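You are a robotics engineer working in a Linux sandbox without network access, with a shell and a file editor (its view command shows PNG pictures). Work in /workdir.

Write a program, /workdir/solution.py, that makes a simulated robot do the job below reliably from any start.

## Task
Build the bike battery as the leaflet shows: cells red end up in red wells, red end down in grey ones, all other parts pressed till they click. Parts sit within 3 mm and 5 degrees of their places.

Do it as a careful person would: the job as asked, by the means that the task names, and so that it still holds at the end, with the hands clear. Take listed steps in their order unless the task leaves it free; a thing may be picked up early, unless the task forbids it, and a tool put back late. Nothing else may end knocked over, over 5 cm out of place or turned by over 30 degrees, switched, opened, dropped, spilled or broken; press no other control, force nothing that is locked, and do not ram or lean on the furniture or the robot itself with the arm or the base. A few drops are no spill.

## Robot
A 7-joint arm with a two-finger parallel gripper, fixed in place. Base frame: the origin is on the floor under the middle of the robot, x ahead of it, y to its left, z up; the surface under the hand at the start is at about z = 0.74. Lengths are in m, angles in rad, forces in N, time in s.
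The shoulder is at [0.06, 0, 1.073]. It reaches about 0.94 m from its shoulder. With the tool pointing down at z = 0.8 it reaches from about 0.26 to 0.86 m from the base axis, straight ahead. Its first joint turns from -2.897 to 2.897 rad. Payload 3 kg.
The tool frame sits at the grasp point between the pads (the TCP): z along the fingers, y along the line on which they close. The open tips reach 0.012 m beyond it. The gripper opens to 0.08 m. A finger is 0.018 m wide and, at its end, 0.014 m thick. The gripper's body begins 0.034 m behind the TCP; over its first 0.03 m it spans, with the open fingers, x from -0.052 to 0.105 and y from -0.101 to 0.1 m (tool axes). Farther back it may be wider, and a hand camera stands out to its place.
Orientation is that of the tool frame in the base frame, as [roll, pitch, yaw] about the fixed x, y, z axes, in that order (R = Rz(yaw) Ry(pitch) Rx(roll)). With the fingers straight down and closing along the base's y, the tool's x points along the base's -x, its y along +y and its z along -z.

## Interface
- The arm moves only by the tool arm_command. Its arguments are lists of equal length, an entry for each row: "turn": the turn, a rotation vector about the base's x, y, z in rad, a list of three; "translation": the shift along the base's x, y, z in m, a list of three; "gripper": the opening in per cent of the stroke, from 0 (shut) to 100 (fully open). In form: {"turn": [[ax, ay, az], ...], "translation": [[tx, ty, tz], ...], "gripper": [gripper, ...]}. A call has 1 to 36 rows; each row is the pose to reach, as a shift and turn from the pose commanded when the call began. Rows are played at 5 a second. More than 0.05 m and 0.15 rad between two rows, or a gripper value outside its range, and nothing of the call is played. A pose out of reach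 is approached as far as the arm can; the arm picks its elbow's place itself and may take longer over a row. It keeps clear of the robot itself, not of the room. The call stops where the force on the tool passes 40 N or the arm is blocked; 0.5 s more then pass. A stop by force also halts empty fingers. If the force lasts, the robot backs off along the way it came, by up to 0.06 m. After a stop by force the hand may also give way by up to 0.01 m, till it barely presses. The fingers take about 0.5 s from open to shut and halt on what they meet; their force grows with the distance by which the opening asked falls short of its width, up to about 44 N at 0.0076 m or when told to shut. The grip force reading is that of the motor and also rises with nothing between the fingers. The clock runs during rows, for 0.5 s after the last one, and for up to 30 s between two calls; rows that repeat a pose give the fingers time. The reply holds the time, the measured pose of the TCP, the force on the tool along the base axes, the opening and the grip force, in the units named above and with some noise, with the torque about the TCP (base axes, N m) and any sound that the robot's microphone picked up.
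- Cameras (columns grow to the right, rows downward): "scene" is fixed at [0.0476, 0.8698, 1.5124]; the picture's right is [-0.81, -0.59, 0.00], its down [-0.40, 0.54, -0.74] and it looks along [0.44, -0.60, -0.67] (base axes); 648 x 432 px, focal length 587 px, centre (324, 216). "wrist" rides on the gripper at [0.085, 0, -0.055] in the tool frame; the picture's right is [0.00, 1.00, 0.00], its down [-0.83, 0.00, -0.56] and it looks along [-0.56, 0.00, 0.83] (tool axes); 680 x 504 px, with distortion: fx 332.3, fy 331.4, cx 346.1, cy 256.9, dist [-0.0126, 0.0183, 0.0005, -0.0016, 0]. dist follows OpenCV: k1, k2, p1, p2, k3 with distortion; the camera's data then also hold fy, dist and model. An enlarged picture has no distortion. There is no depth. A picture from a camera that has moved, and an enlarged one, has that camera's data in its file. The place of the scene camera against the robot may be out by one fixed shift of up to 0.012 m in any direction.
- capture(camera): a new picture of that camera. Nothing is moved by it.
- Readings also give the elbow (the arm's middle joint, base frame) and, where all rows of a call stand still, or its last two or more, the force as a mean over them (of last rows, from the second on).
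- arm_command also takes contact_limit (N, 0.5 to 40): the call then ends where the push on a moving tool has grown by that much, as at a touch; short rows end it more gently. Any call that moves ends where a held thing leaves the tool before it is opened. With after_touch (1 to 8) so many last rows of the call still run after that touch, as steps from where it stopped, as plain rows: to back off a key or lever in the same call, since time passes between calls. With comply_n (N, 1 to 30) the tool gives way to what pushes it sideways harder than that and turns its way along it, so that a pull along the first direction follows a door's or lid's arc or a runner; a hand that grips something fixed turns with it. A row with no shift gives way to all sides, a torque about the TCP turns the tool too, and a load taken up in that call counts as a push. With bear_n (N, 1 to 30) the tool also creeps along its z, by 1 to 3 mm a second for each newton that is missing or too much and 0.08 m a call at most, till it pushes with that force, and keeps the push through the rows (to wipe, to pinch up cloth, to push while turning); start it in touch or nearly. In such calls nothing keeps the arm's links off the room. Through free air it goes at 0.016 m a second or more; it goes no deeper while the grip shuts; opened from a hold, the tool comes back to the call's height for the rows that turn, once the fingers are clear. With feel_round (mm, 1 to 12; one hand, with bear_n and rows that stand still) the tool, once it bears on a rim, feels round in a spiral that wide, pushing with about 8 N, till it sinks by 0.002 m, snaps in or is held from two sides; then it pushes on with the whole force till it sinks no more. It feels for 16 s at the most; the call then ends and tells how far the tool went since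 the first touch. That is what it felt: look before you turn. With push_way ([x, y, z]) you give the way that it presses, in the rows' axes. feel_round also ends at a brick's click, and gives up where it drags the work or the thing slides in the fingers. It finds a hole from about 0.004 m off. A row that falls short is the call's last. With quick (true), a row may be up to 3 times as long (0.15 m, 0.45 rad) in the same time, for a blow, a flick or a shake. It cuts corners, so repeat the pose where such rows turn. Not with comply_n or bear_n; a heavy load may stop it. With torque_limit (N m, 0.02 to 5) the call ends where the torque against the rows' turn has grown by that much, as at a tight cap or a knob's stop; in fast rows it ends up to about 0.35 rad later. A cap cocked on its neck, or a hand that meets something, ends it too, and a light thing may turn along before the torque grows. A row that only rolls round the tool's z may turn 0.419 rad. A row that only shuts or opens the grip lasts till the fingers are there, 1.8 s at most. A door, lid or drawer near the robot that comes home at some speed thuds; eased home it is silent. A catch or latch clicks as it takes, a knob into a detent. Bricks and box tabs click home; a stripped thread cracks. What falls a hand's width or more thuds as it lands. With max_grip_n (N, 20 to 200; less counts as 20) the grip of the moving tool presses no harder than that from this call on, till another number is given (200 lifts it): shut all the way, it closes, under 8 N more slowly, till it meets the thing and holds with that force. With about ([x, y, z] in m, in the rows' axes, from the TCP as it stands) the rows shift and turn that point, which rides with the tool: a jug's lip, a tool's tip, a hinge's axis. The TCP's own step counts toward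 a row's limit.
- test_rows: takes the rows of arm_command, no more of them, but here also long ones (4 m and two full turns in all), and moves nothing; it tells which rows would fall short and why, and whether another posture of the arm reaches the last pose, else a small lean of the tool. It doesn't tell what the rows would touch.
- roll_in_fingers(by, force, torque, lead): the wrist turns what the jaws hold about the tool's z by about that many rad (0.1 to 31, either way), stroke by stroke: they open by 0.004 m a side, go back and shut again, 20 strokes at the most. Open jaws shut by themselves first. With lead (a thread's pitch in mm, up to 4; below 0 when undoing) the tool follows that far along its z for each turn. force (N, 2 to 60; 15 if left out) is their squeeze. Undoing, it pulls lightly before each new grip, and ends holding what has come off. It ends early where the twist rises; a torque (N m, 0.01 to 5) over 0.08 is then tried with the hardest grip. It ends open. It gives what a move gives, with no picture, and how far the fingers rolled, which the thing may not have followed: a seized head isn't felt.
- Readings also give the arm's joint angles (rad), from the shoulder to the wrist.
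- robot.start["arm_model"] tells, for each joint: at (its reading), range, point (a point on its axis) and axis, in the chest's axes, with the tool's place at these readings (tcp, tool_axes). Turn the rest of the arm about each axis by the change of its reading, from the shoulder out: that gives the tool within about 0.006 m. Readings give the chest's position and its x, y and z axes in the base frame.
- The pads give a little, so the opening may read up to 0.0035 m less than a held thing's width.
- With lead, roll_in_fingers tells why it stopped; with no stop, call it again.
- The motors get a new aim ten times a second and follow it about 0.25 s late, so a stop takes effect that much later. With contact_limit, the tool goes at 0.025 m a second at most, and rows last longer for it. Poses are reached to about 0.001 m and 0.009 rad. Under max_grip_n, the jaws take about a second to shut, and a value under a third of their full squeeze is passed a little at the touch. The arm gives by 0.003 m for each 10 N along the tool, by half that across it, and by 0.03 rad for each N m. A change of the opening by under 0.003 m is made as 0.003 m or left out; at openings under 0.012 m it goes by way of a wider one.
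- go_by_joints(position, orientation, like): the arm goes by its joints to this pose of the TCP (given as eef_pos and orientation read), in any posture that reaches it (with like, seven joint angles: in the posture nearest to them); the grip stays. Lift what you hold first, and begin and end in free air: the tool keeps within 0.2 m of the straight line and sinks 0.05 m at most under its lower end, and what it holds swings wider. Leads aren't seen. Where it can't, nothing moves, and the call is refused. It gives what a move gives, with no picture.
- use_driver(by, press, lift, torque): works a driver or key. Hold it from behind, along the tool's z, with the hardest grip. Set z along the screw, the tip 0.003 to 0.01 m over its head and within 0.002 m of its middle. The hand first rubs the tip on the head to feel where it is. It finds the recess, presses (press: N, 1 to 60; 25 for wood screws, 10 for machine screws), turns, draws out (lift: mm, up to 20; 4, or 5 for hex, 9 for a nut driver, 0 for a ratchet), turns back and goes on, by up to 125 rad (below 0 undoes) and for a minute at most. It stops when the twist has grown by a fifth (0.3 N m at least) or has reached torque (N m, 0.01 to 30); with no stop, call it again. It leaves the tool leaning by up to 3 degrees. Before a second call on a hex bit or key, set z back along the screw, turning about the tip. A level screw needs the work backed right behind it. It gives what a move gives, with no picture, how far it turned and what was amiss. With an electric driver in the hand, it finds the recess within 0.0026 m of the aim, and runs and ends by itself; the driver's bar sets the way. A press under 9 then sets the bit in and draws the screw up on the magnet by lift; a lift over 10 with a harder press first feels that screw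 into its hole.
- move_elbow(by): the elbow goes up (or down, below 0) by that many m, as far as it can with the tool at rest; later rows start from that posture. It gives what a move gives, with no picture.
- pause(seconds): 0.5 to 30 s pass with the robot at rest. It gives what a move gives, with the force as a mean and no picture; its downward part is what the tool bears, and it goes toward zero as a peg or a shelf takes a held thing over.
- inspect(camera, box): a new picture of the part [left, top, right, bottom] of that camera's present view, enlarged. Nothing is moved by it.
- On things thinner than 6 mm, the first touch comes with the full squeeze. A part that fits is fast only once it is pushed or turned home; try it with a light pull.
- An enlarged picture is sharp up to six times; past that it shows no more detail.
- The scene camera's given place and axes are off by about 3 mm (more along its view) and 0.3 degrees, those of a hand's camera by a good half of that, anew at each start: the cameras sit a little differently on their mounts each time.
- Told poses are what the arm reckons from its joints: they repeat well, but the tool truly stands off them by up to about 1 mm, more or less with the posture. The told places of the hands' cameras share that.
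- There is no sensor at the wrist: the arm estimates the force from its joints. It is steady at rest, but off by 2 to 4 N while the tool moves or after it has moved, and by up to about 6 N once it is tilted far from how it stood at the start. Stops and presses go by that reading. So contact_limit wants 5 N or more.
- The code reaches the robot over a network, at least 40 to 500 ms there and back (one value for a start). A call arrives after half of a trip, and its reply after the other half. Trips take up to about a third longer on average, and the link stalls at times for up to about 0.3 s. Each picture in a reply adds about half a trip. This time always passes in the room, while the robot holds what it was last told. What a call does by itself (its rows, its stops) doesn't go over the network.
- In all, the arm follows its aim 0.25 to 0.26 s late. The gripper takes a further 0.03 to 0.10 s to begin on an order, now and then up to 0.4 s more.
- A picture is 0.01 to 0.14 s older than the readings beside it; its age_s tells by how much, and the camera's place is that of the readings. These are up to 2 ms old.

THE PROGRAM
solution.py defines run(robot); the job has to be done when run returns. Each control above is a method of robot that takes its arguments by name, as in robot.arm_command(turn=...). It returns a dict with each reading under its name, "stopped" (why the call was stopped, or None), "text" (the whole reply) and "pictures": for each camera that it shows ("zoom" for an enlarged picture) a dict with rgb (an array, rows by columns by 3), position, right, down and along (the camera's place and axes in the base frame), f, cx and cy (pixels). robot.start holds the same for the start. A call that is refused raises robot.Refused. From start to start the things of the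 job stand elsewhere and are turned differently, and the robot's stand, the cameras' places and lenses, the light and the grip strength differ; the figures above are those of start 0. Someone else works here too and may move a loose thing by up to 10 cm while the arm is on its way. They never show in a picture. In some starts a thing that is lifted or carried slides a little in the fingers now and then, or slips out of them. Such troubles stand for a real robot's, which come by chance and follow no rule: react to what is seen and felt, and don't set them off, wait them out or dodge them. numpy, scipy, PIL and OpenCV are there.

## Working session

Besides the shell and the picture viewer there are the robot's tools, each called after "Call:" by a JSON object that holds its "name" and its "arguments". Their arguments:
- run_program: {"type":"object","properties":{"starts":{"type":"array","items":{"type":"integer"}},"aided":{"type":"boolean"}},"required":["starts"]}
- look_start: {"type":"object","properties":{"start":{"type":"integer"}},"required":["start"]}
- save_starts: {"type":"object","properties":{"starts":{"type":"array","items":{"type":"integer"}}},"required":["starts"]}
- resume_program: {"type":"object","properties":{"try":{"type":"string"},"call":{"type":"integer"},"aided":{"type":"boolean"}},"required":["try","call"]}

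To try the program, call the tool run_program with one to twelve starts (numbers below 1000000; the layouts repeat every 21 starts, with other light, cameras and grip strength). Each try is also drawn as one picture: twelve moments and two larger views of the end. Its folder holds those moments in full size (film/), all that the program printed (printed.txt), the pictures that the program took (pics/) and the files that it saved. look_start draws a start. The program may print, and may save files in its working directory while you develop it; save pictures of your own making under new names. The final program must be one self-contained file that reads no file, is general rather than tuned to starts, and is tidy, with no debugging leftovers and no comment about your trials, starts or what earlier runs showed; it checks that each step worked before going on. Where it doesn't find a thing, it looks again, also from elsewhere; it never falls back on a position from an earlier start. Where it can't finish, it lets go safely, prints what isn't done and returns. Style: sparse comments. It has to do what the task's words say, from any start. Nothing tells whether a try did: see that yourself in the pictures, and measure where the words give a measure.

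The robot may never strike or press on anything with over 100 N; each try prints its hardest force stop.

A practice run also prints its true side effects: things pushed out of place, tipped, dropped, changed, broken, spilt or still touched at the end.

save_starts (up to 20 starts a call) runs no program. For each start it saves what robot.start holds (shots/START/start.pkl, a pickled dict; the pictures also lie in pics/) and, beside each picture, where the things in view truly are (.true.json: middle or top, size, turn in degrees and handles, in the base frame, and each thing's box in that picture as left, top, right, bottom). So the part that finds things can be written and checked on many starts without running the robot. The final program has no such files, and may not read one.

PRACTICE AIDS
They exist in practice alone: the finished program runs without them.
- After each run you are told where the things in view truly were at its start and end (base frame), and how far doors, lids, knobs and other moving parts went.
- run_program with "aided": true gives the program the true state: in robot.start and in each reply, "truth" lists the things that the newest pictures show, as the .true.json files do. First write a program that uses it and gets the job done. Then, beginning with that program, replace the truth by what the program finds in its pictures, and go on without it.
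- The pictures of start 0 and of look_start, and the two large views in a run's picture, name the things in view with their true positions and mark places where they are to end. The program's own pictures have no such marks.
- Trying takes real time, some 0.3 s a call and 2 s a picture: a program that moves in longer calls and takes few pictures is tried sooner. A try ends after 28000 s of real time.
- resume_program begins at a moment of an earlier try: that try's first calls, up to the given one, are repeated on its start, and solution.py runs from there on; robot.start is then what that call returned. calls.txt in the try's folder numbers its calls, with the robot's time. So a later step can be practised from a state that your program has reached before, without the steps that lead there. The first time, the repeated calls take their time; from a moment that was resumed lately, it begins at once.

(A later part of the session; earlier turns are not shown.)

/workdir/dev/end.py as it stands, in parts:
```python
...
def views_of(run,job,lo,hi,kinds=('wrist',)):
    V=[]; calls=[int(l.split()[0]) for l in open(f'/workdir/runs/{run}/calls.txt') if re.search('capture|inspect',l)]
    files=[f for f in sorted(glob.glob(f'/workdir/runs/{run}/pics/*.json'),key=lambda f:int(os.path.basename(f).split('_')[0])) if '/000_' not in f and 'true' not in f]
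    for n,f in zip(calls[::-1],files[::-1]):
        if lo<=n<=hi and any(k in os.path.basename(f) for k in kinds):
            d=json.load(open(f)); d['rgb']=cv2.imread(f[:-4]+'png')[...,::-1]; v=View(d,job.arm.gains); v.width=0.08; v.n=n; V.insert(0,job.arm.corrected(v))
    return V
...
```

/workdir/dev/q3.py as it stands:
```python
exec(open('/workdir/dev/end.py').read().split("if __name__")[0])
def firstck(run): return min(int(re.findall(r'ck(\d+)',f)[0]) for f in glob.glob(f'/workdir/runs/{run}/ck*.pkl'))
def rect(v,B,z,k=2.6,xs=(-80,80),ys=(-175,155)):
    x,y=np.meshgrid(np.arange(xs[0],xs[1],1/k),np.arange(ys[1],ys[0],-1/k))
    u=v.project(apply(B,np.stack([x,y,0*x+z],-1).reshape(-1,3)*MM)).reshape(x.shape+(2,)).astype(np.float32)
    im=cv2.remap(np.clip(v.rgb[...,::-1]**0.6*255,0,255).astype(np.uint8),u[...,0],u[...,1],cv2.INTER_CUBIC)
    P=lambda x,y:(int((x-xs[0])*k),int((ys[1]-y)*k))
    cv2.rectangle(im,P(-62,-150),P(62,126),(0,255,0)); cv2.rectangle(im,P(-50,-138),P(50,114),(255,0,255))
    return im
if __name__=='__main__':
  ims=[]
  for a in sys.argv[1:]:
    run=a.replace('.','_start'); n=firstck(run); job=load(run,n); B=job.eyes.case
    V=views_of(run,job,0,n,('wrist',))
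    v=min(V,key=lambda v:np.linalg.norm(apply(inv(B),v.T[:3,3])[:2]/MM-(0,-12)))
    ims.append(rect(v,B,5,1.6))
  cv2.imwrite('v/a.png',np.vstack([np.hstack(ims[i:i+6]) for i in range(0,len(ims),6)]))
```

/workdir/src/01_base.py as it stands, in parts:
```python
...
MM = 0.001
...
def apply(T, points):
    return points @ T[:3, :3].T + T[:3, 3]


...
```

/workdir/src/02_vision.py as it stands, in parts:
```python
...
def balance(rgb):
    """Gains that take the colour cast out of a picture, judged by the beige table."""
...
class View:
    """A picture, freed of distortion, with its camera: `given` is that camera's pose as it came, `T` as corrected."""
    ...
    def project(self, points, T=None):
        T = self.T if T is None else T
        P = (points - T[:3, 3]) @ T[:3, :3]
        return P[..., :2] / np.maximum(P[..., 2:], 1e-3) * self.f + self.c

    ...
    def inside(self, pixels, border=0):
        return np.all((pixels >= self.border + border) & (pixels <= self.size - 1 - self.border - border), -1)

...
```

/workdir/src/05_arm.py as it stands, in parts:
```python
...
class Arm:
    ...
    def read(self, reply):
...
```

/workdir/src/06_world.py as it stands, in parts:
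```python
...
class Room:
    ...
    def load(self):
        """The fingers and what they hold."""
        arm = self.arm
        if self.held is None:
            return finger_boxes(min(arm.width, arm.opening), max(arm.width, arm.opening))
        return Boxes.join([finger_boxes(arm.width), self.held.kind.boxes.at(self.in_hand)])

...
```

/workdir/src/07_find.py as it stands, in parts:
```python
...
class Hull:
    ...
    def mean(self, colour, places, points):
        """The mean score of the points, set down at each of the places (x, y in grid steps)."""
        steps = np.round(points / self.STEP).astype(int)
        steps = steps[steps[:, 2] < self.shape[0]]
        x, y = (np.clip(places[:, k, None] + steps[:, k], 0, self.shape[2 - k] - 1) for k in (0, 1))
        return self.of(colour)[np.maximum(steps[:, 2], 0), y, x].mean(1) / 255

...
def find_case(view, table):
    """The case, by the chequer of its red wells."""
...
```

View /workdir/v/a.png

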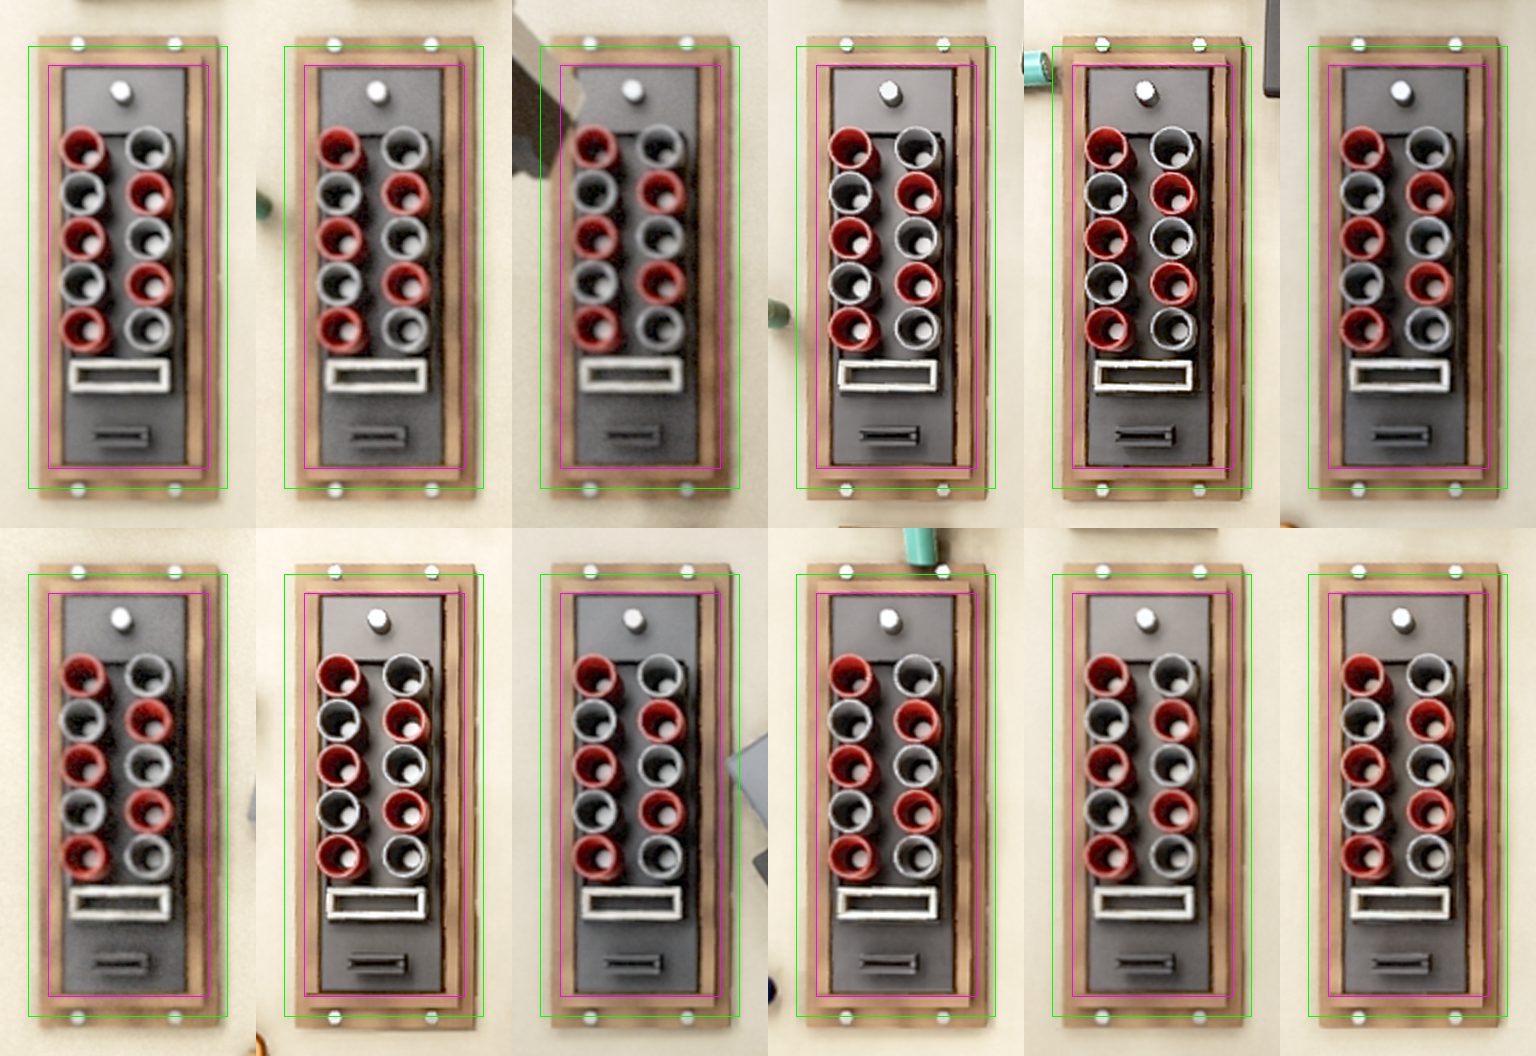

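```bash
cd /workdir && export OMP_NUM_THREADS=1 OPENBLAS_NUM_THREADS=1 && ls -d runs/*_start0 runs/*_start21 runs/*_start1; python - <<'E'
import cv2,glob,json
im=cv2.imread('start0/pics/000_scene.png'); print(im.shape)
print(glob.glob('shots/0/*'),glob.glob('shots/0/pics/*')[:6])
E
grep -n "LANDMARKS\|RIMS" src/*.py | cut -c1-170; cat src/07_find.py
```

```text
runs/002_start0
runs/003_start0
runs/004_start0
runs/005_start0
runs/006_start0
runs/007_start1
runs/008_start0
runs/008_start1
runs/010_start0
runs/011_start0
runs/012_start0
runs/013_start0
runs/014_start1
runs/021_start21
runs/022_start21
(432, 648, 3)
['shots/0/start.pkl', 'shots/0/pics'] ['shots/0/pics/000_wrist.true.json', 'shots/0/pics/000_scene.png', 'shots/0/pics/000_wrist.json', 'shots/0/pics/000_scene.json', 'shots/0/pics/000_scene.true.json', 'shots/0/pics/000_wrist.png']
src/04_things.py:49:RIMS = [Solid(s.points) for s in CASE.solids] + [drum([(22.85, 37.95), (22.85, 38)], [(x, y)], "rim") for x, y, _ in WELLS]
src/04_things.py:50:LANDMARKS = RIMS[:10] + RIMS[11:] + [block((57.1, 17.1, 16.2), (0, -78.95, 20.1), "white"),
src/07_find.py:295:    for solids, reach in [(CASE.solids, r * MM) for r in (7, 5, 4, 3)] + [(RIMS, r * MM) for r in (3, 2.5, 2, 2)]:
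src/09_job.py:184:        solids = LANDMARKS + [Solid(apply(back @ t.T, s.points), s.colour) for t in fixed for s in t.kind.solids if s.colour != "metal"]
# ---------------------------------------------------------------- finding things

FLAT = (0.02, 0.02, 0, 0, 0, 0.3)
LOOSE = (0.02, 0.02, 0.01, 0.2, 0.2, 0.3)
HEIGHTS = np.array([0, 4, 8, 12, 18, 24, 31, 38, 45, 52, 59, 66, 72, 78, 84, 90]) * MM


class Hull:
    """A grid over the table that tells how well each place shows a colour (0 to 255) in the views that see it."""
    STEP = 3 * MM

    def __init__(self, views, origin, low, high, least=2):
        self.views, self.origin = views, origin @ shift(low)
        self.shape = (np.ceil((np.array(high) - low) / self.STEP).astype(int) + 1)[::-1]
        self.least = least
        self.look_past(())
        self.top = cv2.erode(self.table(), np.ones((7, 7), np.uint8))

    def look_past(self, others):
        self.free = [view.free(others) for view in self.views]
        self.count = self.total(self.free)
        self.count[self.count < self.least] = np.iinfo(np.uint16).max
        self.volumes = {}

    def total(self, images):
        """The sum over the views of what their images hold at each place."""
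        total = np.zeros(self.shape, np.uint16)
        for view, image in zip(self.views, images):
            P = view.K @ (inv(view.T) @ self.origin)[:3] * (self.STEP, self.STEP, self.STEP, 1)
            ahead = np.add.outer(P[2, 1] * np.arange(self.shape[1]), P[2, 0] * np.arange(self.shape[2])) + P[2, 3] > 0.05
            for k, layer in enumerate(total):
                layer += ahead * cv2.warpPerspective(image, np.c_[P[:, :2], P[:, 2] * k + P[:, 3]], layer.shape[::-1],
                                                     flags=cv2.INTER_LINEAR | cv2.WARP_INVERSE_MAP)
        return total

    def of(self, colour):
        if colour not in self.volumes:
            total = self.total(view.score(colour) * free for view, free in zip(self.views, self.free))
            self.volumes[colour] = np.minimum(total // self.count, 255).astype(np.uint8)
        return self.volumes[colour]

    def mean(self, colour, places, points):
        """The mean score of the points, set down at each of the places (x, y in grid steps)."""
        steps = np.round(points / self.STEP).astype(int)
        steps = steps[steps[:, 2] < self.shape[0]]
        x, y = (np.clip(places[:, k, None] + steps[:, k], 0, self.shape[2 - k] - 1) for k in (0, 1))
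        return self.of(colour)[np.maximum(steps[:, 2], 0), y, x].mean(1) / 255

    def table(self):
        """The table top as a mask, with all that stands on it."""
        bare = cv2.morphologyEx((self.of("table")[0] > 153).astype(np.uint8), cv2.MORPH_OPEN, np.ones((9, 9), np.uint8))
        outlines = cv2.findContours(bare, cv2.RETR_EXTERNAL, cv2.CHAIN_APPROX_SIMPLE)[0]
        large = [o for o in outlines if cv2.contourArea(o) * self.STEP ** 2 > 0.02]
        return cv2.fillConvexPoly(0 * bare, cv2.convexHull(np.vstack(large)), 1) if large else 0 * bare + 1

    def over_table(self, point):
        x, y = np.round(apply(inv(self.origin), point)[:2] / self.STEP).astype(int)
        return 0 <= y < self.shape[1] and 0 <= x < self.shape[2] and self.top[max(y - 4, 0):y + 5, max(x - 4, 0):x + 5].any()

    def places(self, kind, corners, supports):
        """Grid places that show a thing's colour at the height of its corners, and have something near to bear it."""
        stride = int(round(kind.grain / self.STEP))
        bottom = corners[:, 2].min()
        low, high = (int(max(z, 0) / self.STEP + 0.5) for z in (bottom, corners[:, 2].max()))
        shown = cv2.dilate(self.of(kind.sign)[low:high + 1].max(0), np.ones((2 * stride + 3,) * 2, np.uint8)) * self.top
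        places = np.argwhere(shown[::stride, ::stride] > 115)[:, ::-1] * stride
        if bottom < 0.013:
            return places
        below = apply(self.origin, np.c_[places * self.STEP, np.full(len(places), bottom - 0.004)])
        high_enough = supports.some(supports.highest() > self.origin[2, 3] + bottom - 0.004)
        return places[high_enough.distance(below).min(1, initial=1) < kind.radius]

    def search(self, kind, rests, supports):
        """Likely poses of a kind of thing, the best first, with their scores."""
        found = [np.zeros((0, 6))]
        heights = HEIGHTS if kind.radius < 0.05 else [0, 0.024] if kind is COVER and rests is kind.rests else [0]
        for (number, rest), height in itertools.product(enumerate(rests), heights):
            eyes = apply(inv(rest), np.array([Z + 0.7 * heading(a * DEG) for a in (45, 135, 225, 315)]))
            marks = {colour: apply(rest, points[np.any([kind.showing(colour, eye) for eye in eyes], 0)]) + height * Z
                     for colour, points in kind.marks.items() if colour not in PLAIN}
            marks = {colour: points for colour, points in marks.items() if len(points)}
            corners = apply(rest, kind.points) + height * Z
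            places = self.places(kind, corners, supports)
            if not len(places) or max(m[:, 2].mean() for m in marks.values()) > 0.1 > kind.radius:
                continue
            inner, outer = rim(corners, kind.grain)
            count = 1 if kind.round and abs(rest[2, 2]) > 0.99 else int(2 * np.pi * kind.radius / (1.6 * kind.grain)) + 1
            for yaw in np.arange(count) * 2 * np.pi / count:
                R = turn(Z * yaw)
                score = 0.4 * self.mean(kind.colour, places, apply(R, inner)) - 0.6 * self.mean(kind.colour, places, apply(R, outer))
                at, score = places[score > 0], score[score > 0] - 0.03 * (height > 0) - 0.05 * (number >= len(kind.stable))
                for colour, points in marks.items():
                    score += (0.6 if colour == kind.colour else 0.4) * self.mean(colour, at, apply(R, points))
                found.append(np.c_[score, at, np.tile([height, yaw, number], (len(at), 1))][score > 0.3])
        found = np.vstack(found)
        found = found[np.argsort(-found[:, 0])]
        while len(found):
            score, x, y, height, yaw, number = found[0]
            yield score, self.origin @ shift(x * self.STEP, y * self.STEP, height) @ turn(Z * yaw) @ rests[int(number)]
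            close = np.linalg.norm((found[:, 1:4] - (x, y, height)) * (self.STEP, self.STEP, 0.6), axis=1) < 0.45 * kind.radius
            found = found[~(close & (found[:, 5] == number) & (np.cos(found[:, 4] - yaw) > 0.5))]


def rim(corners, grain):
    """Points just inside and just outside a thing's outline as seen from above."""
    ring = corners[cv2.convexHull((corners[:, :2] / MM).astype(np.float32), returnPoints=False)[:, 0]]
    ring[:, 2] = [corners[np.linalg.norm(corners[:, :2] - p[:2], axis=1) < MM, 2].mean() for p in ring]
    ring = np.vstack([ring, ring[0]])
    ends = np.r_[0, np.cumsum(np.linalg.norm(np.diff(ring[:, :2], axis=0), axis=1))]
    at = (np.arange(28) + 0.5) / 28 * ends[-1]
    points = np.stack([np.interp(at, ends, c) for c in ring.T], 1)
    side = np.diff(ring, axis=0)[np.searchsorted(ends, at) - 1]
    out = np.c_[side[:, 1], -side[:, 0], 0 * at] / np.linalg.norm(side[:, :2], axis=1)[:, None]
    return points - out * grain * 0.8, points + out * grain * 1.6


def likeness(views, kind, T, others=(), instead=None):
    """How well the views show a thing's colours, or another one instead, where it is taken to be; nan if none sees it."""
    scores = []
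    for view in views:
        for colour, marks in kind.marks.items():
            points = apply(T, marks)
            pixels = view.project(points)
            seen = view.inside(pixels, 1) & ~covered(view, points, others) & kind.showing(colour, apply(inv(T), view.T[:3, 3]))
            if not seen.any():
                continue
            shown = view.at(pixels[seen])
            if colour == "metal" and not instead:
                ring = apply(T, kind.middle) + 1.4 * kind.radius * CIRCLE
                ground = np.median(view.at(view.project(ring)), 0)
                contrast = np.abs(shown - ground).max(1) + np.abs(np.ptp(shown - ground, axis=1))
                scores += list(ramp(contrast / ground.max(), 0.1, 0.3))
            else:
                scores += list(colour_score(shown, instead or colour))
    return np.mean(scores) if len(scores) >= 8 else np.nan


def shapes(things, near, but=None):
    """The things round a place that may hide it."""
    return [(t.kind.solids, t.T) for t in things if t is not but and np.linalg.norm(t.middle() - near) < t.kind.radius + 0.15]


def judged(views, thing, others):
    """A thing fitted to the views, with how well it agrees with them."""
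    kind = thing.kind
    reaches = np.geomspace(2 * kind.grain, 2 * MM, 5)
    T, share = fit(views, kind.solids, thing.T, FLAT, reaches, others)
    found = [(share if thing.level else 0.75 * share, T)]
    if kind not in FURNITURE:
        T, share = fit(views, kind.solids, T, LOOSE, reaches[[1, 2, 3, 4, 4]], others)
        found.append((0.8 * share, T))
    if kind is BOARD:
        found = [(share * (0.8 + np.nan_to_num(likeness(views, BOARD_BAND, T, others + [(kind.solids[1:], T)]))), T) for share, T in found]
    return max(((share * np.nan_to_num(likeness(views, kind, T, others)), T) for share, T in found), key=lambda r: r[0])


def variants(kind, T, doubtful):
    """Poses that are easily taken for this one: the body in the same place but facing another way, or a little aside."""
    if kind not in (COVER, FUSE, BOARD):
        return []
    body = 18 * MM * Z if kind is BOARD else kind.solids[0].middle
    rest = kind.rests[int(kind is not FUSE and abs(T[2, 2]) < 0.7)]
    yaw = np.arctan2(-T[0, 1], T[1, 1]) if abs(T[2, 1]) < 0.7 else np.arctan2(-T[0, 0], T[1, 0])
    turned = [pose((turn(Z * (yaw + a * DEG)) @ rest)[:3, :3]) for a in (0, 90, 180, 270)]
    found = [shift(apply(T, body)) @ R @ shift(-body) for R in turned]
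    if doubtful:
        found += [T @ shift(k * kind.radius * axis) for axis in (X, Y, Z) for k in (-0.35, -0.18, 0.18, 0.35)]
        found += [T @ shift(body) @ turn(axis * a * DEG) @ shift(-body) for axis in (X, Y, Z) for a in (-25, 25, 180)]
        found += [T @ shift(body) @ turn(Y * a * DEG) @ shift(-body) for a in (-150, -90, 90, 150) if kind is COVER]
    return found


def levelled(thing, table, things):
    """Sets a thing square on what it stands on, if it is nearly so."""
    thing.level = thing.kind in FURNITURE
    if thing.level:
        return thing
    up = thing.T[2, :3]
    axis = thing.T[:3, np.abs(up).argmax()] * np.sign(up[np.abs(up).argmax()])
    if thing.kind.round and abs(up[2]) < 0.5:
        axis = unit(Z - thing.T[:3, 2] * up[2])
    middle = thing.middle()
    T = shift(middle) @ turn(np.cross(axis, Z)) @ shift(-middle) @ thing.T
    floors = [(table, 5 * MM)]
    for other in things:
        boxes = other.boxes()
        under = boxes.some(boxes.distance(middle[None] * (1, 1, 0) + table * Z)[0] < MM)
        if len(under.middle) and other.kind in (CASE, TRAY, STAND):
            floors = [(under.highest().max(), 3 * MM)]
            if abs(up[2]) > 0.9 and (thing.kind, other.kind) in SOCKETS:
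                floors.insert(0, (table + SOCKETS[thing.kind, other.kind] * MM, 11 * MM))
    bottom = apply(T, thing.kind.points)[:, 2].min()
    floor = next((z for z, play in floors if abs(bottom - z) < play), None)
    thing.level = floor is not None and axis[2] > np.cos(8 * DEG)
    if thing.level:
        thing.T = shift(0, 0, floor - bottom) @ T
    return thing


def hunches(hull, kind, known, supports):
    """Poses that the search would miss: the board in its stand or leaning anywhere, or a single part loose in its own place."""
    found = [max((t.T @ shift(x * MM, 0, 8 * MM) for x in (-31.5, 31.5)), key=lambda T: np.nan_to_num(likeness(hull.views, kind, T)))
             for t in known if kind is BOARD and t.kind is STAND]
    if kind is BOARD and any(t.placed for t in known):
        found += [T @ flip for _, T in itertools.islice(hull.search(BOARD_BAND, BOARD_BAND.rests, supports), 3)
                  for flip in (np.eye(4), shift(2 * BOARD_BAND.middle) @ turn(X * np.pi))]
    if kind not in (CELL, BRIDGE) and any(t.placed for t in known):
        found += [shift(0, 0, up) @ p.T for p in places(known[0].T) if p.kind is kind for up in np.linspace(MM, p.entry + 2 * MM, 4)]
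    return found


def locate(hull, kind, count, known):
    """Up to so many things of a kind, apart from the known things. The bulky cover is first sought flat on the table."""
    found = sought(hull, kind, count, known, kind.stable) if kind is COVER else []
    if not any(merit > 0.6 for merit, _ in found):
        found += sought(hull, kind, count, known, kind.rests)
    return [thing for _, thing in sorted(found, key=lambda f: -f[0])[:count]]


def sought(hull, kind, count, known, rests):
    """Things that the views bear out, each with its merit."""
    def settled(T):
        return levelled(Thing(kind, T), hull.origin[2, 3], known)

    def possible(T, play):
        body = COVER_WALLS if kind is COVER else kind.boxes
        return body.at(T).gaps(unsocketed if abs(T[2, 2]) > 0.75 else obstacles).min() > -play - kind.grain

    def best_of(poses):
        return max((r for T in poses for r in [judged(hull.views, settled(T), others)] if possible(r[1], 6 * MM)),
                   key=lambda r: r[0], default=(0, None))

    supports = Boxes.join(t.boxes() for t in known if t.kind is not LEAFLET)
    guesses = [(np.inf, T) for T in hunches(hull, kind, known, supports)]
    guesses += itertools.islice(hull.search(kind, rests, supports), 60 * count + 160)
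    found = []
    for _ in range(count + 9):
        things = known + [thing for _, thing in found]
        obstacles = Boxes.join(t.boxes() for t in things)
        unsocketed = Boxes.join(t.boxes() for t in things if (kind, t.kind) not in SOCKETS)
        guesses = [(score, T) for score, T in guesses if score == np.inf or possible(T, 4 * MM)]
        if not guesses or sum(merit > (0.6 if kind is COVER else 0.5) for merit, _ in found) >= count:
            break
        middle = apply(guesses[0][1], kind.middle)
        near = [np.linalg.norm(apply(T, kind.middle) - middle) < 0.5 * kind.radius for _, T in guesses]
        top = max((score for (score, _), n in zip(guesses, near) if n and score < np.inf), default=0)
        rivals = [T for (score, T), n in zip(guesses, near) if n and score >= top - 0.16][:14]
        guesses = [g for g, n in zip(guesses, near) if not n]
        others = shapes(things, middle)
        merit, T = best_of(rivals)
        if T is None:
            continue
        for _ in range(5):
            better = best_of(variants(kind, T, 0.15 < merit < 0.7))
            if better[0] < merit + 0.02:
                break
            merit, T = better
        middle = apply(T, kind.middle)
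        if (merit > (0.33 if kind is COVER else 0.2) and (kind is LEAFLET or hull.over_table(middle))
                and all(np.linalg.norm(middle - t.middle()) > 0.009 for _, t in found)
                and likeness(hull.views, kind, T, others, kind.sign) > 0.004):
            found.append((merit, settled(T)))
        LOG.append((kind.name, top, len(rivals), merit, T))
    return found


LOG = []


def find_case(view, table):
    """The case, by the chequer of its red wells."""
    centre = view.on_level([view.c], table)[0]
    hull = Hull([view], shift(centre), (-0.5, -0.5, 0.033), (0.5, 0.5, 0.033), 1)
    red = cv2.blur(hull.of("red")[0] / np.float32(255), (7, 7))
    best = []
    for yaw in np.arange(0, 360, 6) * DEG:
        R = turn(Z * yaw)
        at = [np.roll(red, -np.round(apply(R, np.array([x, y, 0]) * MM)[:2] / hull.STEP).astype(int), (1, 0)) for x, y, _ in WELLS]
        reds = np.array([a for a, w in zip(at, WELLS) if w[2]])
        score = reds.min(0) + reds.mean(0) - 2 * np.mean([a for a, w in zip(at, WELLS) if not w[2]], 0)
        j, i = np.unravel_index(score.argmax(), score.shape)
        best.append((score[j, i], hull.origin @ shift(i * hull.STEP, j * hull.STEP, -0.033) @ R))
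    score, T = max(best, key=lambda b: b[0])
    if score < 0.4:
        return None
    T, share = fit([view], CASE.solids, T, (0.02, 0.02, 0, 0, 0, 0.2), np.array([7, 5, 3, 3, 2]) * MM)
    return T if share > 0.35 else None


def calibrate(views, T):
    """Fits the camera's seat on the hand and the case's pose together."""
    correction, total = np.eye(4), np.zeros(12)
    slack = np.array([0.02, 0.02, 0.02, 0, 0, 0.1] + [0.003] * 3 + [0.005] * 3)
    share = 0
    for solids, reach in [(CASE.solids, r * MM) for r in (7, 5, 4, 3)] + [(RIMS, r * MM) for r in (3, 2.5, 2, 2)]:
        seen = [(v, m) for v in views for m in [measure(v, solids, T, (), reach)] if m]

        def misses(x):
            moved, seat = nudged(T, x[:6]), nudged(correction, x[6:])
            return np.concatenate([((v.project(apply(moved, m[0]), v.told @ seat) * m[1]).sum(1) - m[2]) * m[4] for v, m in seen])

        weights = np.concatenate([m[3] for _, m in seen])
        x, left = solve(misses, weights, slack, total, reach / 3)
        T, correction, total = nudged(T, x[:6]), nudged(correction, x[6:]), total + x
        for view in views:
            view.T = view.told @ correction
        share = np.mean((weights > 0.2) & (np.abs(left) < 0.8 * MM))
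    return T, correction, share
```

```bash
cd /workdir && export OMP_NUM_THREADS=1 OPENBLAS_NUM_THREADS=1 && cat > dev/q4.py <<'E'
exec(open('/workdir/dev/q3.py').read().split("if __name__=='__main__':\n  ims")[0])
maps={}
for a in sys.argv[1:]:
    run=a.replace('.','_start'); n=firstck(run); job=load(run,n); B=job.eyes.case
    V=views_of(run,job,0,n,('wrist','zoom'))
    V+=views_of(run,job,n,n+500,('wrist',))
    V=[v for v in V if np.linalg.norm(v.T[:3,3]-B[:3,3])<0.45]
    for name,ax,sg,off,along in (('x+',0,1,0,np.arange(-130,110,6)),('x-',0,-1,0,np.arange(-130,110,6)),('y+',1,1,-12,np.arange(-22,22,2)),('y-',1,-1,-12,np.arange(-22,22,2))):
        base=32 if ax==0 else 116
        d,z=np.meshgrid(np.arange(base,base+34,0.25),np.arange(20,-2,-0.25))
        P=np.zeros(d.shape+(len(along),3)); P[...,ax]=(off+sg*d)[...,None]; P[...,1-ax]=along; P[...,2]=z[...,None]
        for v in V[:40]:
            u=v.project(apply(B,P.reshape(-1,3)*MM)); ok=v.inside(u,2).reshape(P.shape[:3]).all((0,1))
            if ok.sum()<8: continue
            u=u.reshape(d.shape[0],-1,2).astype(np.float32)
            g=np.log(cv2.remap(v.rgb.astype(np.float32),u[...,0],u[...,1],cv2.INTER_CUBIC).reshape(P.shape).clip(0.02,1)).mean(-1)[...,ok]
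            g=np.abs(np.median(np.gradient(g,axis=1),axis=2)); g=np.minimum(g/0.04,1)**0.7
            maps.setdefault(name,[]).append(g)
ims=[]
for k,m in maps.items():
    g=np.mean(m,0); im=cv2.applyColorMap(cv2.resize(np.uint8(255*g/g.max()),None,fx=6,fy=6,interpolation=cv2.INTER_CUBIC),cv2.COLORMAP_INFERNO)
    base=32 if k[0]=='x' else 116
    for d in range(base,base+34,4): cv2.putText(im,str(d),((d-base)*24,520),0,0.5,(255,255,255)); cv2.line(im,((d-base)*24,0),((d-base)*24,528),(120,120,120))
    for z in range(0,20,4): cv2.putText(im,str(z),(0,(20-z)*24),0,0.5,(255,255,255)); cv2.line(im,(0,(20-z)*24),(816,(20-z)*24),(120,120,120))
    cv2.putText(im,f'{k} {len(m)}',(30,30),0,1,(255,255,255)); ims.append(im)
cv2.imwrite('v/a.png',np.vstack([np.hstack(ims[:2]),np.hstack(ims[2:])]))
E
python dev/q4.py 035.52 029.46 029.49 027.29 028.36
```

```text
(no output)
```

View /workdir/v/a.png

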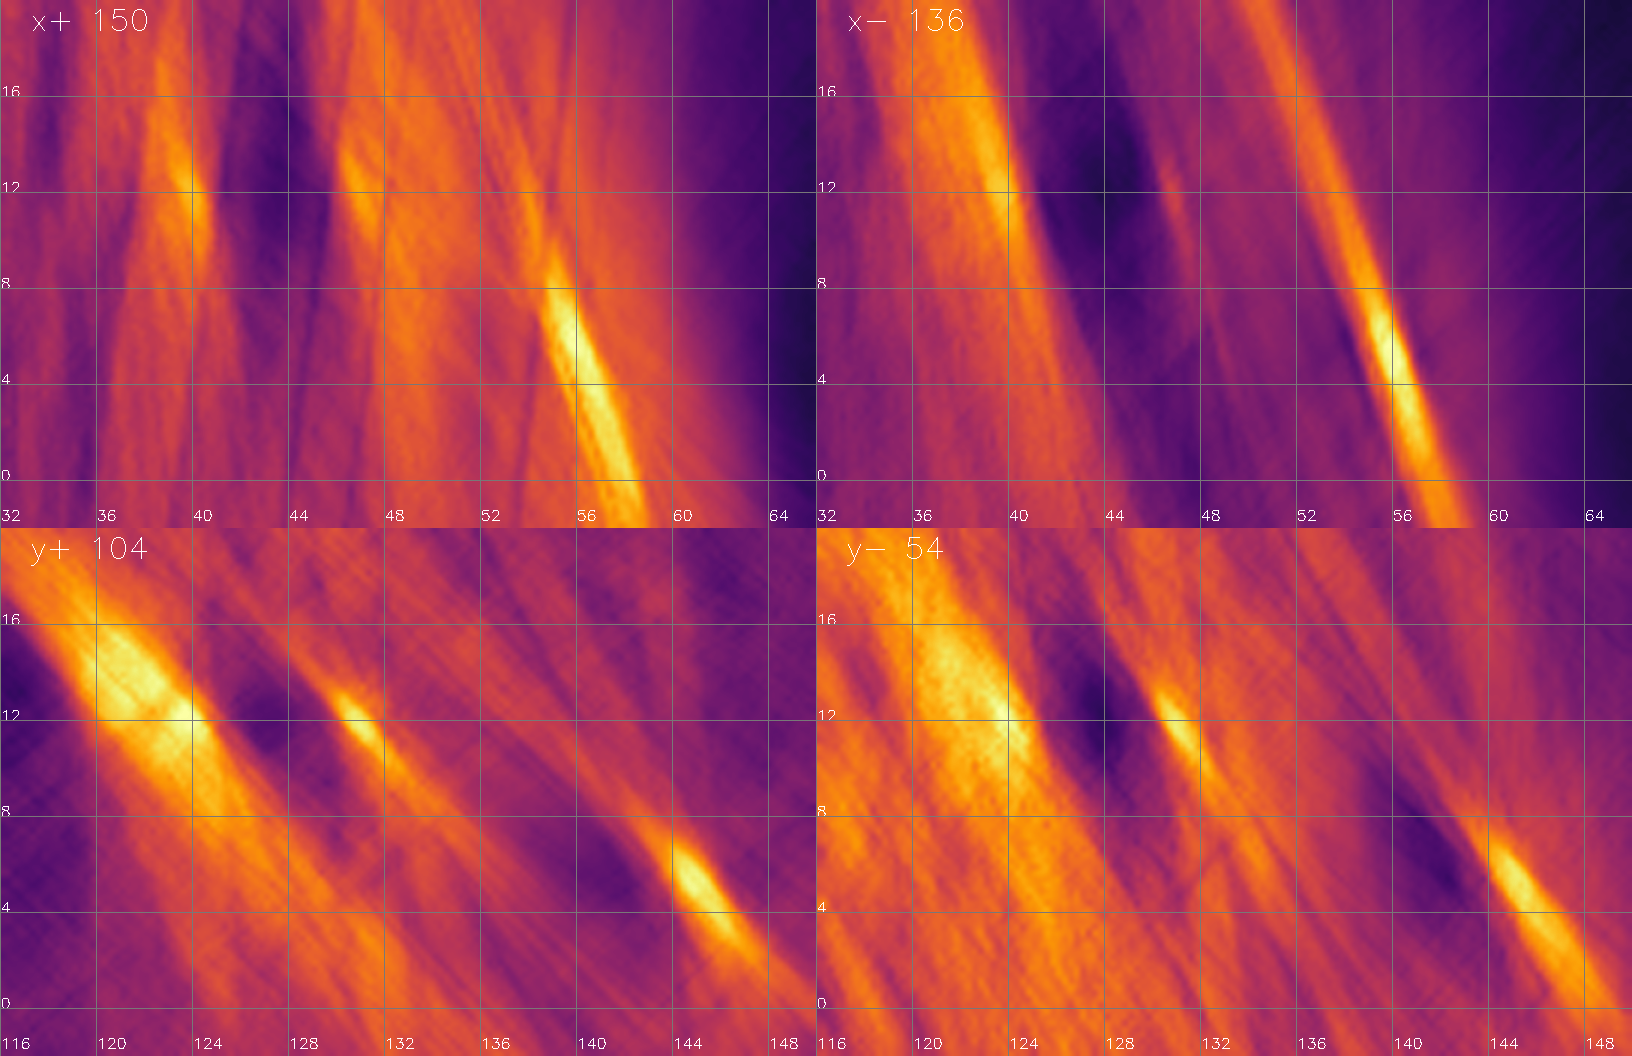

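```bash
cd /workdir && export OMP_NUM_THREADS=1 OPENBLAS_NUM_THREADS=1 && cat > dev/q5.py <<'E'
exec(open('/workdir/dev/q3.py').read().split("if __name__=='__main__':\n  ims")[0])
ims=[]
for run in ('013_start0','014_start1','008_start3','017_start5'):
    f=sorted(glob.glob(f'/workdir/runs/{run}/pics/*_wrist.json'))[1]
    d=json.load(open(f)); d['rgb']=cv2.imread(f[:-4]+'png')[...,::-1]; v=View(d,balance(d['rgb'])); v.hidden=[]
    B=find_case(v,0.74); ims.append(rect(v,B,5,1.6))
cv2.imwrite('v/a.png',np.hstack(ims))
E
python dev/q5.py; cat src/02_vision.py
```

```text
# ---------------------------------------------------------------- pictures

PLAIN = ("any", "metal", "steel")


def colour_score(rgb, name):
    """How well colours (float, 0..1) match a named colour, from 0 to 1."""
    hsv = cv2.cvtColor(np.ascontiguousarray(rgb, np.float32).reshape(-1, 1, 3), cv2.COLOR_RGB2HSV)
    h, s, v = np.moveaxis(hsv.reshape(rgb.shape), -1, 0)

    def tint(a, b, c, d, pale, full):
        hue = (h - a) % 360 + a
        return ramp(hue, a, b) * ramp(hue, d, c) * ramp(s, pale, full) * ramp(v * s, 0.035, 0.08)

    if name == "red":
        return tint(-28, -16, 10, 16, 0.28, 0.5)
    if name == "teal":
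        return tint(108, 128, 185, 200, 0.14, 0.3)
    if name == "orange":
        return np.maximum(tint(10, 16, 39, 45, 0.6, 0.75) * ramp(v, 0.2, 0.35), tint(10, 16, 32, 38, 0.42, 0.52) * ramp(v, 0.82, 0.9))
    if name == "yellow":
        return np.maximum(tint(42, 48, 66, 74, 0.35, 0.55), tint(34, 39, 66, 74, 0.75, 0.88) * ramp(v, 0.85, 0.7))
    if name == "blue":
        return tint(195, 205, 238, 250, 0.3, 0.45)
    if name == "green":
        return tint(75, 92, 146, 156, 0.25, 0.42)
    if name == "board":
        return np.maximum(tint(75, 92, 146, 156, 0.25, 0.42), ramp(v, 0.3, 0.18))
    if name == "steel":
        return ramp(v, 0.26, 0.38) * ramp(s, 0.45, 0.35)
    if name == "wood":
        return tint(20, 26, 40, 45, 0.33, 0.44) * ramp(s, 0.8, 0.7)
    if name == "table":
        beige = ramp(h, 15, 28) * ramp(h, 75, 62) * ramp(s, 0.04, 0.08) * ramp(v, 0.4, 0.55)
        return np.maximum(beige, ramp(v, 0.88, 0.96)) * ramp(s, 0.42, 0.32)
    if name == "paper":
        return 1 - ramp(h, 15, 28) * ramp(h, 75, 62) * ramp(s, 0.075, 0.125) * ramp(v, 0.3, 0.45)
    if name == "dark":
        return ramp(v * s, 0.17, 0.11) * ramp(v, 0.72, 0.55) * (1 - ramp(s, 0.2, 0.3) * ramp(v, 0.16, 0.28))
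    if name == "cover":
        return np.minimum(colour_score(rgb, "dark"), colour_score(rgb, "paper"))
    if name in ("white", "label"):
        return ramp(s, 0.125, 0.075) * ramp(v, 0.5, 0.65)
    return np.ones_like(v)


def balance(rgb):
    """Gains that take the colour cast out of a picture, judged by the beige table."""
    h, s, v = cv2.cvtColor(rgb / np.float32(255), cv2.COLOR_RGB2HSV).reshape(-1, 3).T
    table = (h > 25) & (h < 70) & (s > 0.07) & (s < 0.48) & (v > np.median(v) * 0.9)
    if table.mean() < 0.05:
        return np.ones(3)
    gains = np.array([1.064, 1, 0.862]) / np.median(rgb.reshape(-1, 3)[table], 0)
    return gains / gains.min()


class View:
    """A picture, freed of distortion, with its camera: `given` is that camera's pose as it came, `T` as corrected."""

    def __init__(self, picture, gains=np.ones(3)):
        rgb = picture["rgb"]
        self.size = np.array(rgb.shape[1::-1])
        self.f = np.array([picture["f"], picture.get("fy", picture["f"])])
        self.c = np.array([picture["cx"], picture["cy"]]) - 0.5
        self.K = np.array([[self.f[0], 0, self.c[0]], [0, self.f[1], self.c[1]], [0, 0, 1]])
        self.border = 0
        if np.any(picture.get("dist", 0)):
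            maps = cv2.initUndistortRectifyMap(self.K, np.array(picture["dist"]), None, self.K, rgb.shape[1::-1], cv2.CV_32FC1)
            rgb = cv2.remap(rgb, *maps, cv2.INTER_CUBIC, borderMode=cv2.BORDER_REPLICATE)
            self.border = 12
        self.rgb = np.minimum(rgb * np.float32(gains / 255), 1)
        self.T = self.given = frame(np.array(picture["down"]), picture["along"], picture["position"])
        self.hidden = []
        self.scores = {}

    def project(self, points, T=None):
        T = self.T if T is None else T
        P = (points - T[:3, 3]) @ T[:3, :3]
        return P[..., :2] / np.maximum(P[..., 2:], 1e-3) * self.f + self.c

    def depth(self, points):
        return (points - self.T[:3, 3]) @ self.T[:3, 2]

    def on_level(self, pixels, z):
        rays = np.c_[(np.asarray(pixels) - self.c) / self.f, np.ones(len(pixels))] @ self.T[:3, :3].T
        return self.T[:3, 3] + rays * ((z - self.T[2, 3]) / np.minimum(rays[:, 2], -1e-3))[:, None]

    def inside(self, pixels, border=0):
        return np.all((pixels >= self.border + border) & (pixels <= self.size - 1 - self.border - border), -1)

    def at(self, pixels):
        u, v = np.clip(pixels.round(), 0, self.size - 1).astype(int).T
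        return self.rgb[v, u]

    def strips(self, pixels, normals, offsets):
        along = np.c_[-normals[:, 1], normals[:, 0]]
        grids = [((pixels + side * along)[:, None] + offsets[:, None] * normals[:, None]).astype(np.float32) for side in (-1, 0, 1)]
        return sum(cv2.remap(self.rgb, g[..., 0], g[..., 1], cv2.INTER_LINEAR, borderMode=cv2.BORDER_REPLICATE) for g in grids) / 3

    def mask(self, clouds):
        """The pixels that convex bodies, given by their corners, take up."""
        mask = np.zeros(self.size[::-1], np.uint8)
        for points in clouds:
            depth = self.depth(points) - 0.01
            front, behind = np.flatnonzero(depth > 0), np.flatnonzero(depth <= 0)
            i, j = np.repeat(front, len(behind)), np.tile(behind, len(front))
            cut = points[i] + (points[j] - points[i]) * (depth[i] / (depth[i] - depth[j]))[:, None]
            if len(front):
                cv2.fillConvexPoly(mask, cv2.convexHull(self.project(np.vstack([points[front], cut])).astype(np.int32)), 1)
        return mask

    def silhouette(self, shapes):
        return self.mask(apply(T, solid.points) for solids, T in shapes for solid in solids)

    def free(self, others=()):
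        """The pixels that neither the fingers nor the other things take up; what lies in front of those stays free."""
        mask = np.pad(np.ones(self.size[::-1] - 2 * self.border, np.uint8), self.border)
        mask = cv2.erode(mask & (1 - self.silhouette(self.hidden)), np.ones((9, 9), np.uint8))
        for solids, T in others:
            own = np.any([self.score(colour) > 100 for colour in {s.colour for s in solids} - set(PLAIN)], 0).astype(np.uint8)
            mask &= 1 - (self.silhouette([(solids, T)]) & cv2.morphologyEx(own, cv2.MORPH_CLOSE, np.ones((7, 7), np.uint8)))
        return mask

    def score(self, name):
        if name not in self.scores:
            self.scores[name] = (255 * colour_score(self.rgb, name)).astype(np.uint8)
        return self.scores[name]


class Solid:
    """A convex piece of a thing, in the thing's own axes."""

    def __init__(self, points, colour=None):
        self.points = np.asarray(points, float)
        self.colour = colour
        self.planes = np.unique(ConvexHull(self.points).equations.round(7), axis=0)
        self.middle = self.points.mean(0)
        self.radius = np.linalg.norm(self.points - self.middle, axis=1).max()

    def depth(self, points):
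        return -(points @ self.planes[:, :3].T + self.planes[:, 3]).max(-1)

    def cuts(self, eye, points, grow):
        """Where the lines from the eye (0) through the points (1) enter the piece; inf if they miss it."""
        rays = points - eye
        entry = np.full(len(points), np.inf)
        to = self.middle - eye
        near = to @ to - (rays @ to) ** 2 / (rays * rays).sum(1) < (self.radius + 2 * abs(grow)) ** 2
        if near.any():
            gap = self.planes[:, :3] @ eye + self.planes[:, 3] - grow
            slope = rays[near] @ self.planes[:, :3].T
            t = -gap / np.where(np.abs(slope) < 1e-12, 1e-12, slope)
            first = np.where(slope < 0, t, -np.inf).max(1)
            last = np.where(slope >= 0, t, np.inf).min(1)
            entry[near] = np.where((first < last) & (last > 0), first, np.inf)
        return entry


def block(size, at=(0, 0, 0), colour=None, rounded=0.0):
    corners = np.array(list(itertools.product((-1, 1), repeat=3)))
    ball = np.array([unit(np.array(v, float)) for v in itertools.product((0, 1, 2), repeat=3) if max(v) == 2])
    inner = np.array(size) / 2 - rounded
    points = corners[:, None] * (inner + rounded * ball) if rounded else corners * inner
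    return Solid((points.reshape(-1, 3) + at) * MM, colour)


def drum(profile, centres=((0, 0),), colour=None):
    """Rings of (diameter, height) round one or more upright axes."""
    a = np.arange(40) * np.pi / 20
    rings = [np.c_[x + d / 2 * np.cos(a), y + d / 2 * np.sin(a), z + 0 * a] for d, z in profile for x, y in centres]
    return Solid(np.vstack(rings) * MM, colour)


def outline(view, solids, T, others, spacing):
    """Visible points on the outlines of the coloured pieces: places in the thing's axes, image normals, pieces."""
    eye = apply(inv(T), view.T[:3, 3])
    found = []
    for k, solid in enumerate(solids):
        world = apply(T, solid.points)
        if solid.colour is None or view.depth(world).min() < 0.02:
            continue
        pixels = view.project(world)
        ring = cv2.convexHull(pixels.astype(np.float32), returnPoints=False)[:, 0]
        a, b = ring, np.roll(ring, -1)
        side = pixels[b] - pixels[a]
        length = np.linalg.norm(side, axis=1) + 1e-9
        ends = np.cumsum(length)
        at = np.arange(spacing / 2, ends[-1], max(spacing, ends[-1] / 400))
        i = np.searchsorted(ends, at)
        t = (1 - (ends[i] - at) / length[i])[:, None]
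        points = solid.points[a[i]] * (1 - t) + solid.points[b[i]] * t
        normals = np.c_[side[i, 1], -side[i, 0]] / length[i, None]
        normals *= np.sign((normals * (pixels[a[i]] - pixels.mean(0))).sum(1))[:, None]
        keep = view.inside(view.project(apply(T, points)), 4)
        for j, other in enumerate(solids):
            if j != k and keep.any():
                same = other.colour == solid.colour != "rim"
                keep &= other.cuts(eye, points, 0.3 * MM if same else -0.3 * MM) > (1e6 if same else 0.999)
        found.append((points[keep], normals[keep], np.full(keep.sum(), k)))
    if not found:
        return np.zeros((0, 3)), np.zeros((0, 2)), np.zeros(0, int)
    points, normals, piece = (np.concatenate(f) for f in zip(*found))
    keep = ~covered(view, apply(T, points), others)
    return points[keep], normals[keep], piece[keep]


def covered(view, points, others=()):
    """Which points lie behind the fingers or behind other things, given as (pieces, pose)."""
    hidden = np.zeros(len(points), bool)
    for solids, T in itertools.chain(view.hidden, others):
        back = inv(T)
        eye, local = apply(back, view.T[:3, 3]), apply(back, points)
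        for solid in solids:
            hidden |= solid.cuts(eye, local, 0.6 * MM) < 0.995
    return hidden


def find_edges(view, pixels, normals, colours, reach):
    """Looks along the normals for the step out of each piece's colour. Gives offsets in pixels and weights."""
    step = max(0.5, reach / 24)
    n = int(np.ceil(reach / step))
    pad = int(np.ceil(2.5 / step)) + 1
    t = np.arange(-n - pad, n + pad + 1) * step
    strips = view.strips(pixels, normals, t)
    match = np.zeros(strips.shape[:2])
    for name in set(colours):
        match[colours == name] = colour_score(strips[colours == name], name)
    slope = ndimage.gaussian_filter1d(strips, max(1, 0.8 / step), axis=1, order=1, mode="nearest") / step
    strength = np.linalg.norm(slope, axis=2)
    inner, outer = match[:, :-2 * pad], match[:, 2 * pad:]
    middle = strength[:, pad:-pad]
    peak = (middle >= strength[:, pad - 1:-pad - 1]) & (middle >= strength[:, pad + 1:len(t) - pad + 1])
    change = np.where(np.isin(colours, PLAIN + ("label",))[:, None], 1, np.maximum(inner - outer, 0))
    paler = ramp(strips[:, 2 * pad:].mean(2) - strips[:, :-2 * pad].mean(2), 0.02, 0.08)
    change = np.maximum(change, 0.6 * paler * (colours == "dark")[:, None])
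    merit = peak * change * middle / (middle + 0.03 / max(1, step))
    return summit(strength, merit, t, pad, reach, 0.1, 0.45)


def find_ridges(view, pixels, normals, reach, width):
    """Looks along the normals for a thin bright line. Gives offsets in pixels and weights."""
    step = max(0.5, width / 4)
    n, pad = int(np.ceil(reach / step)), int(np.ceil(1.2 * width / step)) + 1
    t = np.arange(-n - pad, n + pad + 1) * step
    light = ndimage.gaussian_filter1d(view.strips(pixels, normals, t).mean(2), 0.3 * width / step, axis=1, mode="nearest")
    middle = light[:, pad:-pad]
    merit = (middle - np.maximum(light[:, :-2 * pad], light[:, 2 * pad:])) / (middle + 0.1)
    peak = (middle >= light[:, pad - 1:-pad - 1]) & (middle >= light[:, pad + 1:len(t) - pad + 1])
    return summit(light, np.maximum(merit, 0) * peak, t, pad, reach, 0.04, 0.2)


def summit(strength, merit, t, pad, reach, low, high):
    best = (merit * np.exp(-0.7 * (t[pad:-pad] / reach) ** 2)).argmax(1)
    rows = np.arange(len(best))
    a, b, c = (strength[rows, best + pad + k] for k in (-1, 0, 1))
    offset = t[best + pad] + (t[1] - t[0]) * np.clip(0.5 * (a - c) / np.minimum(a - 2 * b + c, -1e-9), -1, 1)
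    return offset, ramp(merit[rows, best], low, high)


def measure(view, solids, T, others, reach):
    """Edge points of a thing in one view: places, normals, measured positions along them, weights, m per pixel."""
    scale = max(view.depth(T[:3, 3]), 0.03) / view.f[0]
    points, normals, piece = outline(view, solids, T, others, max(2.5, 0.5 * MM / scale))
    if not len(points):
        return None
    pixels = view.project(apply(T, points))
    colours = np.array([s.colour or "" for s in solids])[piece]
    offset, weight = find_edges(view, pixels, normals, colours, max(reach / scale, 2))
    rims = colours == "rim"
    if rims.any():
        offset[rims], weight[rims] = find_ridges(view, pixels[rims], normals[rims], max(reach / scale, 2), max(1.1 * MM / scale, 1.5))
    return points, normals, (pixels * normals).sum(1) + offset, weight, scale


def solve(misses, weights, slack, start, width):
    """Robust least squares over x; slack is the spread expected of each entry of start + x."""
    x = np.zeros(len(slack))
    r0 = misses(x)
    free = np.flatnonzero(slack)
    J = np.stack([(misses(np.eye(len(x))[k] * 1e-5) - r0) / 1e-5 for k in free], 1)
    prior = (width / slack[free]) ** 2
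    for k in (3, 2, 1.4, 1, 1, 1):
        w = weights / (1 + ((r0 + J @ x[free]) / (k * width)) ** 2) ** 2
        x[free] = -np.linalg.solve((J.T * w) @ J + np.diag(prior), (J.T * w) @ r0 + prior * start[free])
    return x, r0 + J @ x[free]


def fit(views, solids, T, slack, reaches, others=(), hand=None):
    """Moves T till the thing's outline lies on the edges seen. Also gives the share of it that does.

    A thing in the hand moves in the hand's axes, and its edges that run across the picture count most.
    """
    total = np.zeros(6)
    share = 0.0
    axes = shift(T[:3, 3]) if hand is None else hand
    local = inv(axes) @ T

    def moved(x):
        return axes @ shift(total[:3] + x[:3]) @ turn(total[3:] + x[3:]) @ local

    for reach in reaches:
        seen = [(v, m) for v in views for m in [measure(v, solids, T, others, reach)] if m]
        if not seen or sum(m[3].sum() for _, m in seen) < 6:
            return T, 0.0

        def misses(x):
            return np.concatenate([((v.project(apply(moved(x), m[0])) * m[1]).sum(1) - m[2]) * m[4] for v, m in seen])

        weights = np.concatenate([m[3] for _, m in seen])
        pixel = np.concatenate([np.full(len(m[3]), m[4]) for _, m in seen])
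        x, left = solve(misses, weights * min(1, 25 * len(seen) / weights.sum()), np.asarray(slack, float), total,
                        max(reach / 4, 0.6 * pixel.mean()))
        T, total = moved(x), total + x
        counts = None if hand is None else np.concatenate([0.1 + m[1][:, 1] ** 2 for _, m in seen])
        share = np.average((weights > 0.2) & (np.abs(left) < 0.4 * MM + 1.2 * pixel), weights=counts)
    return T, share
```

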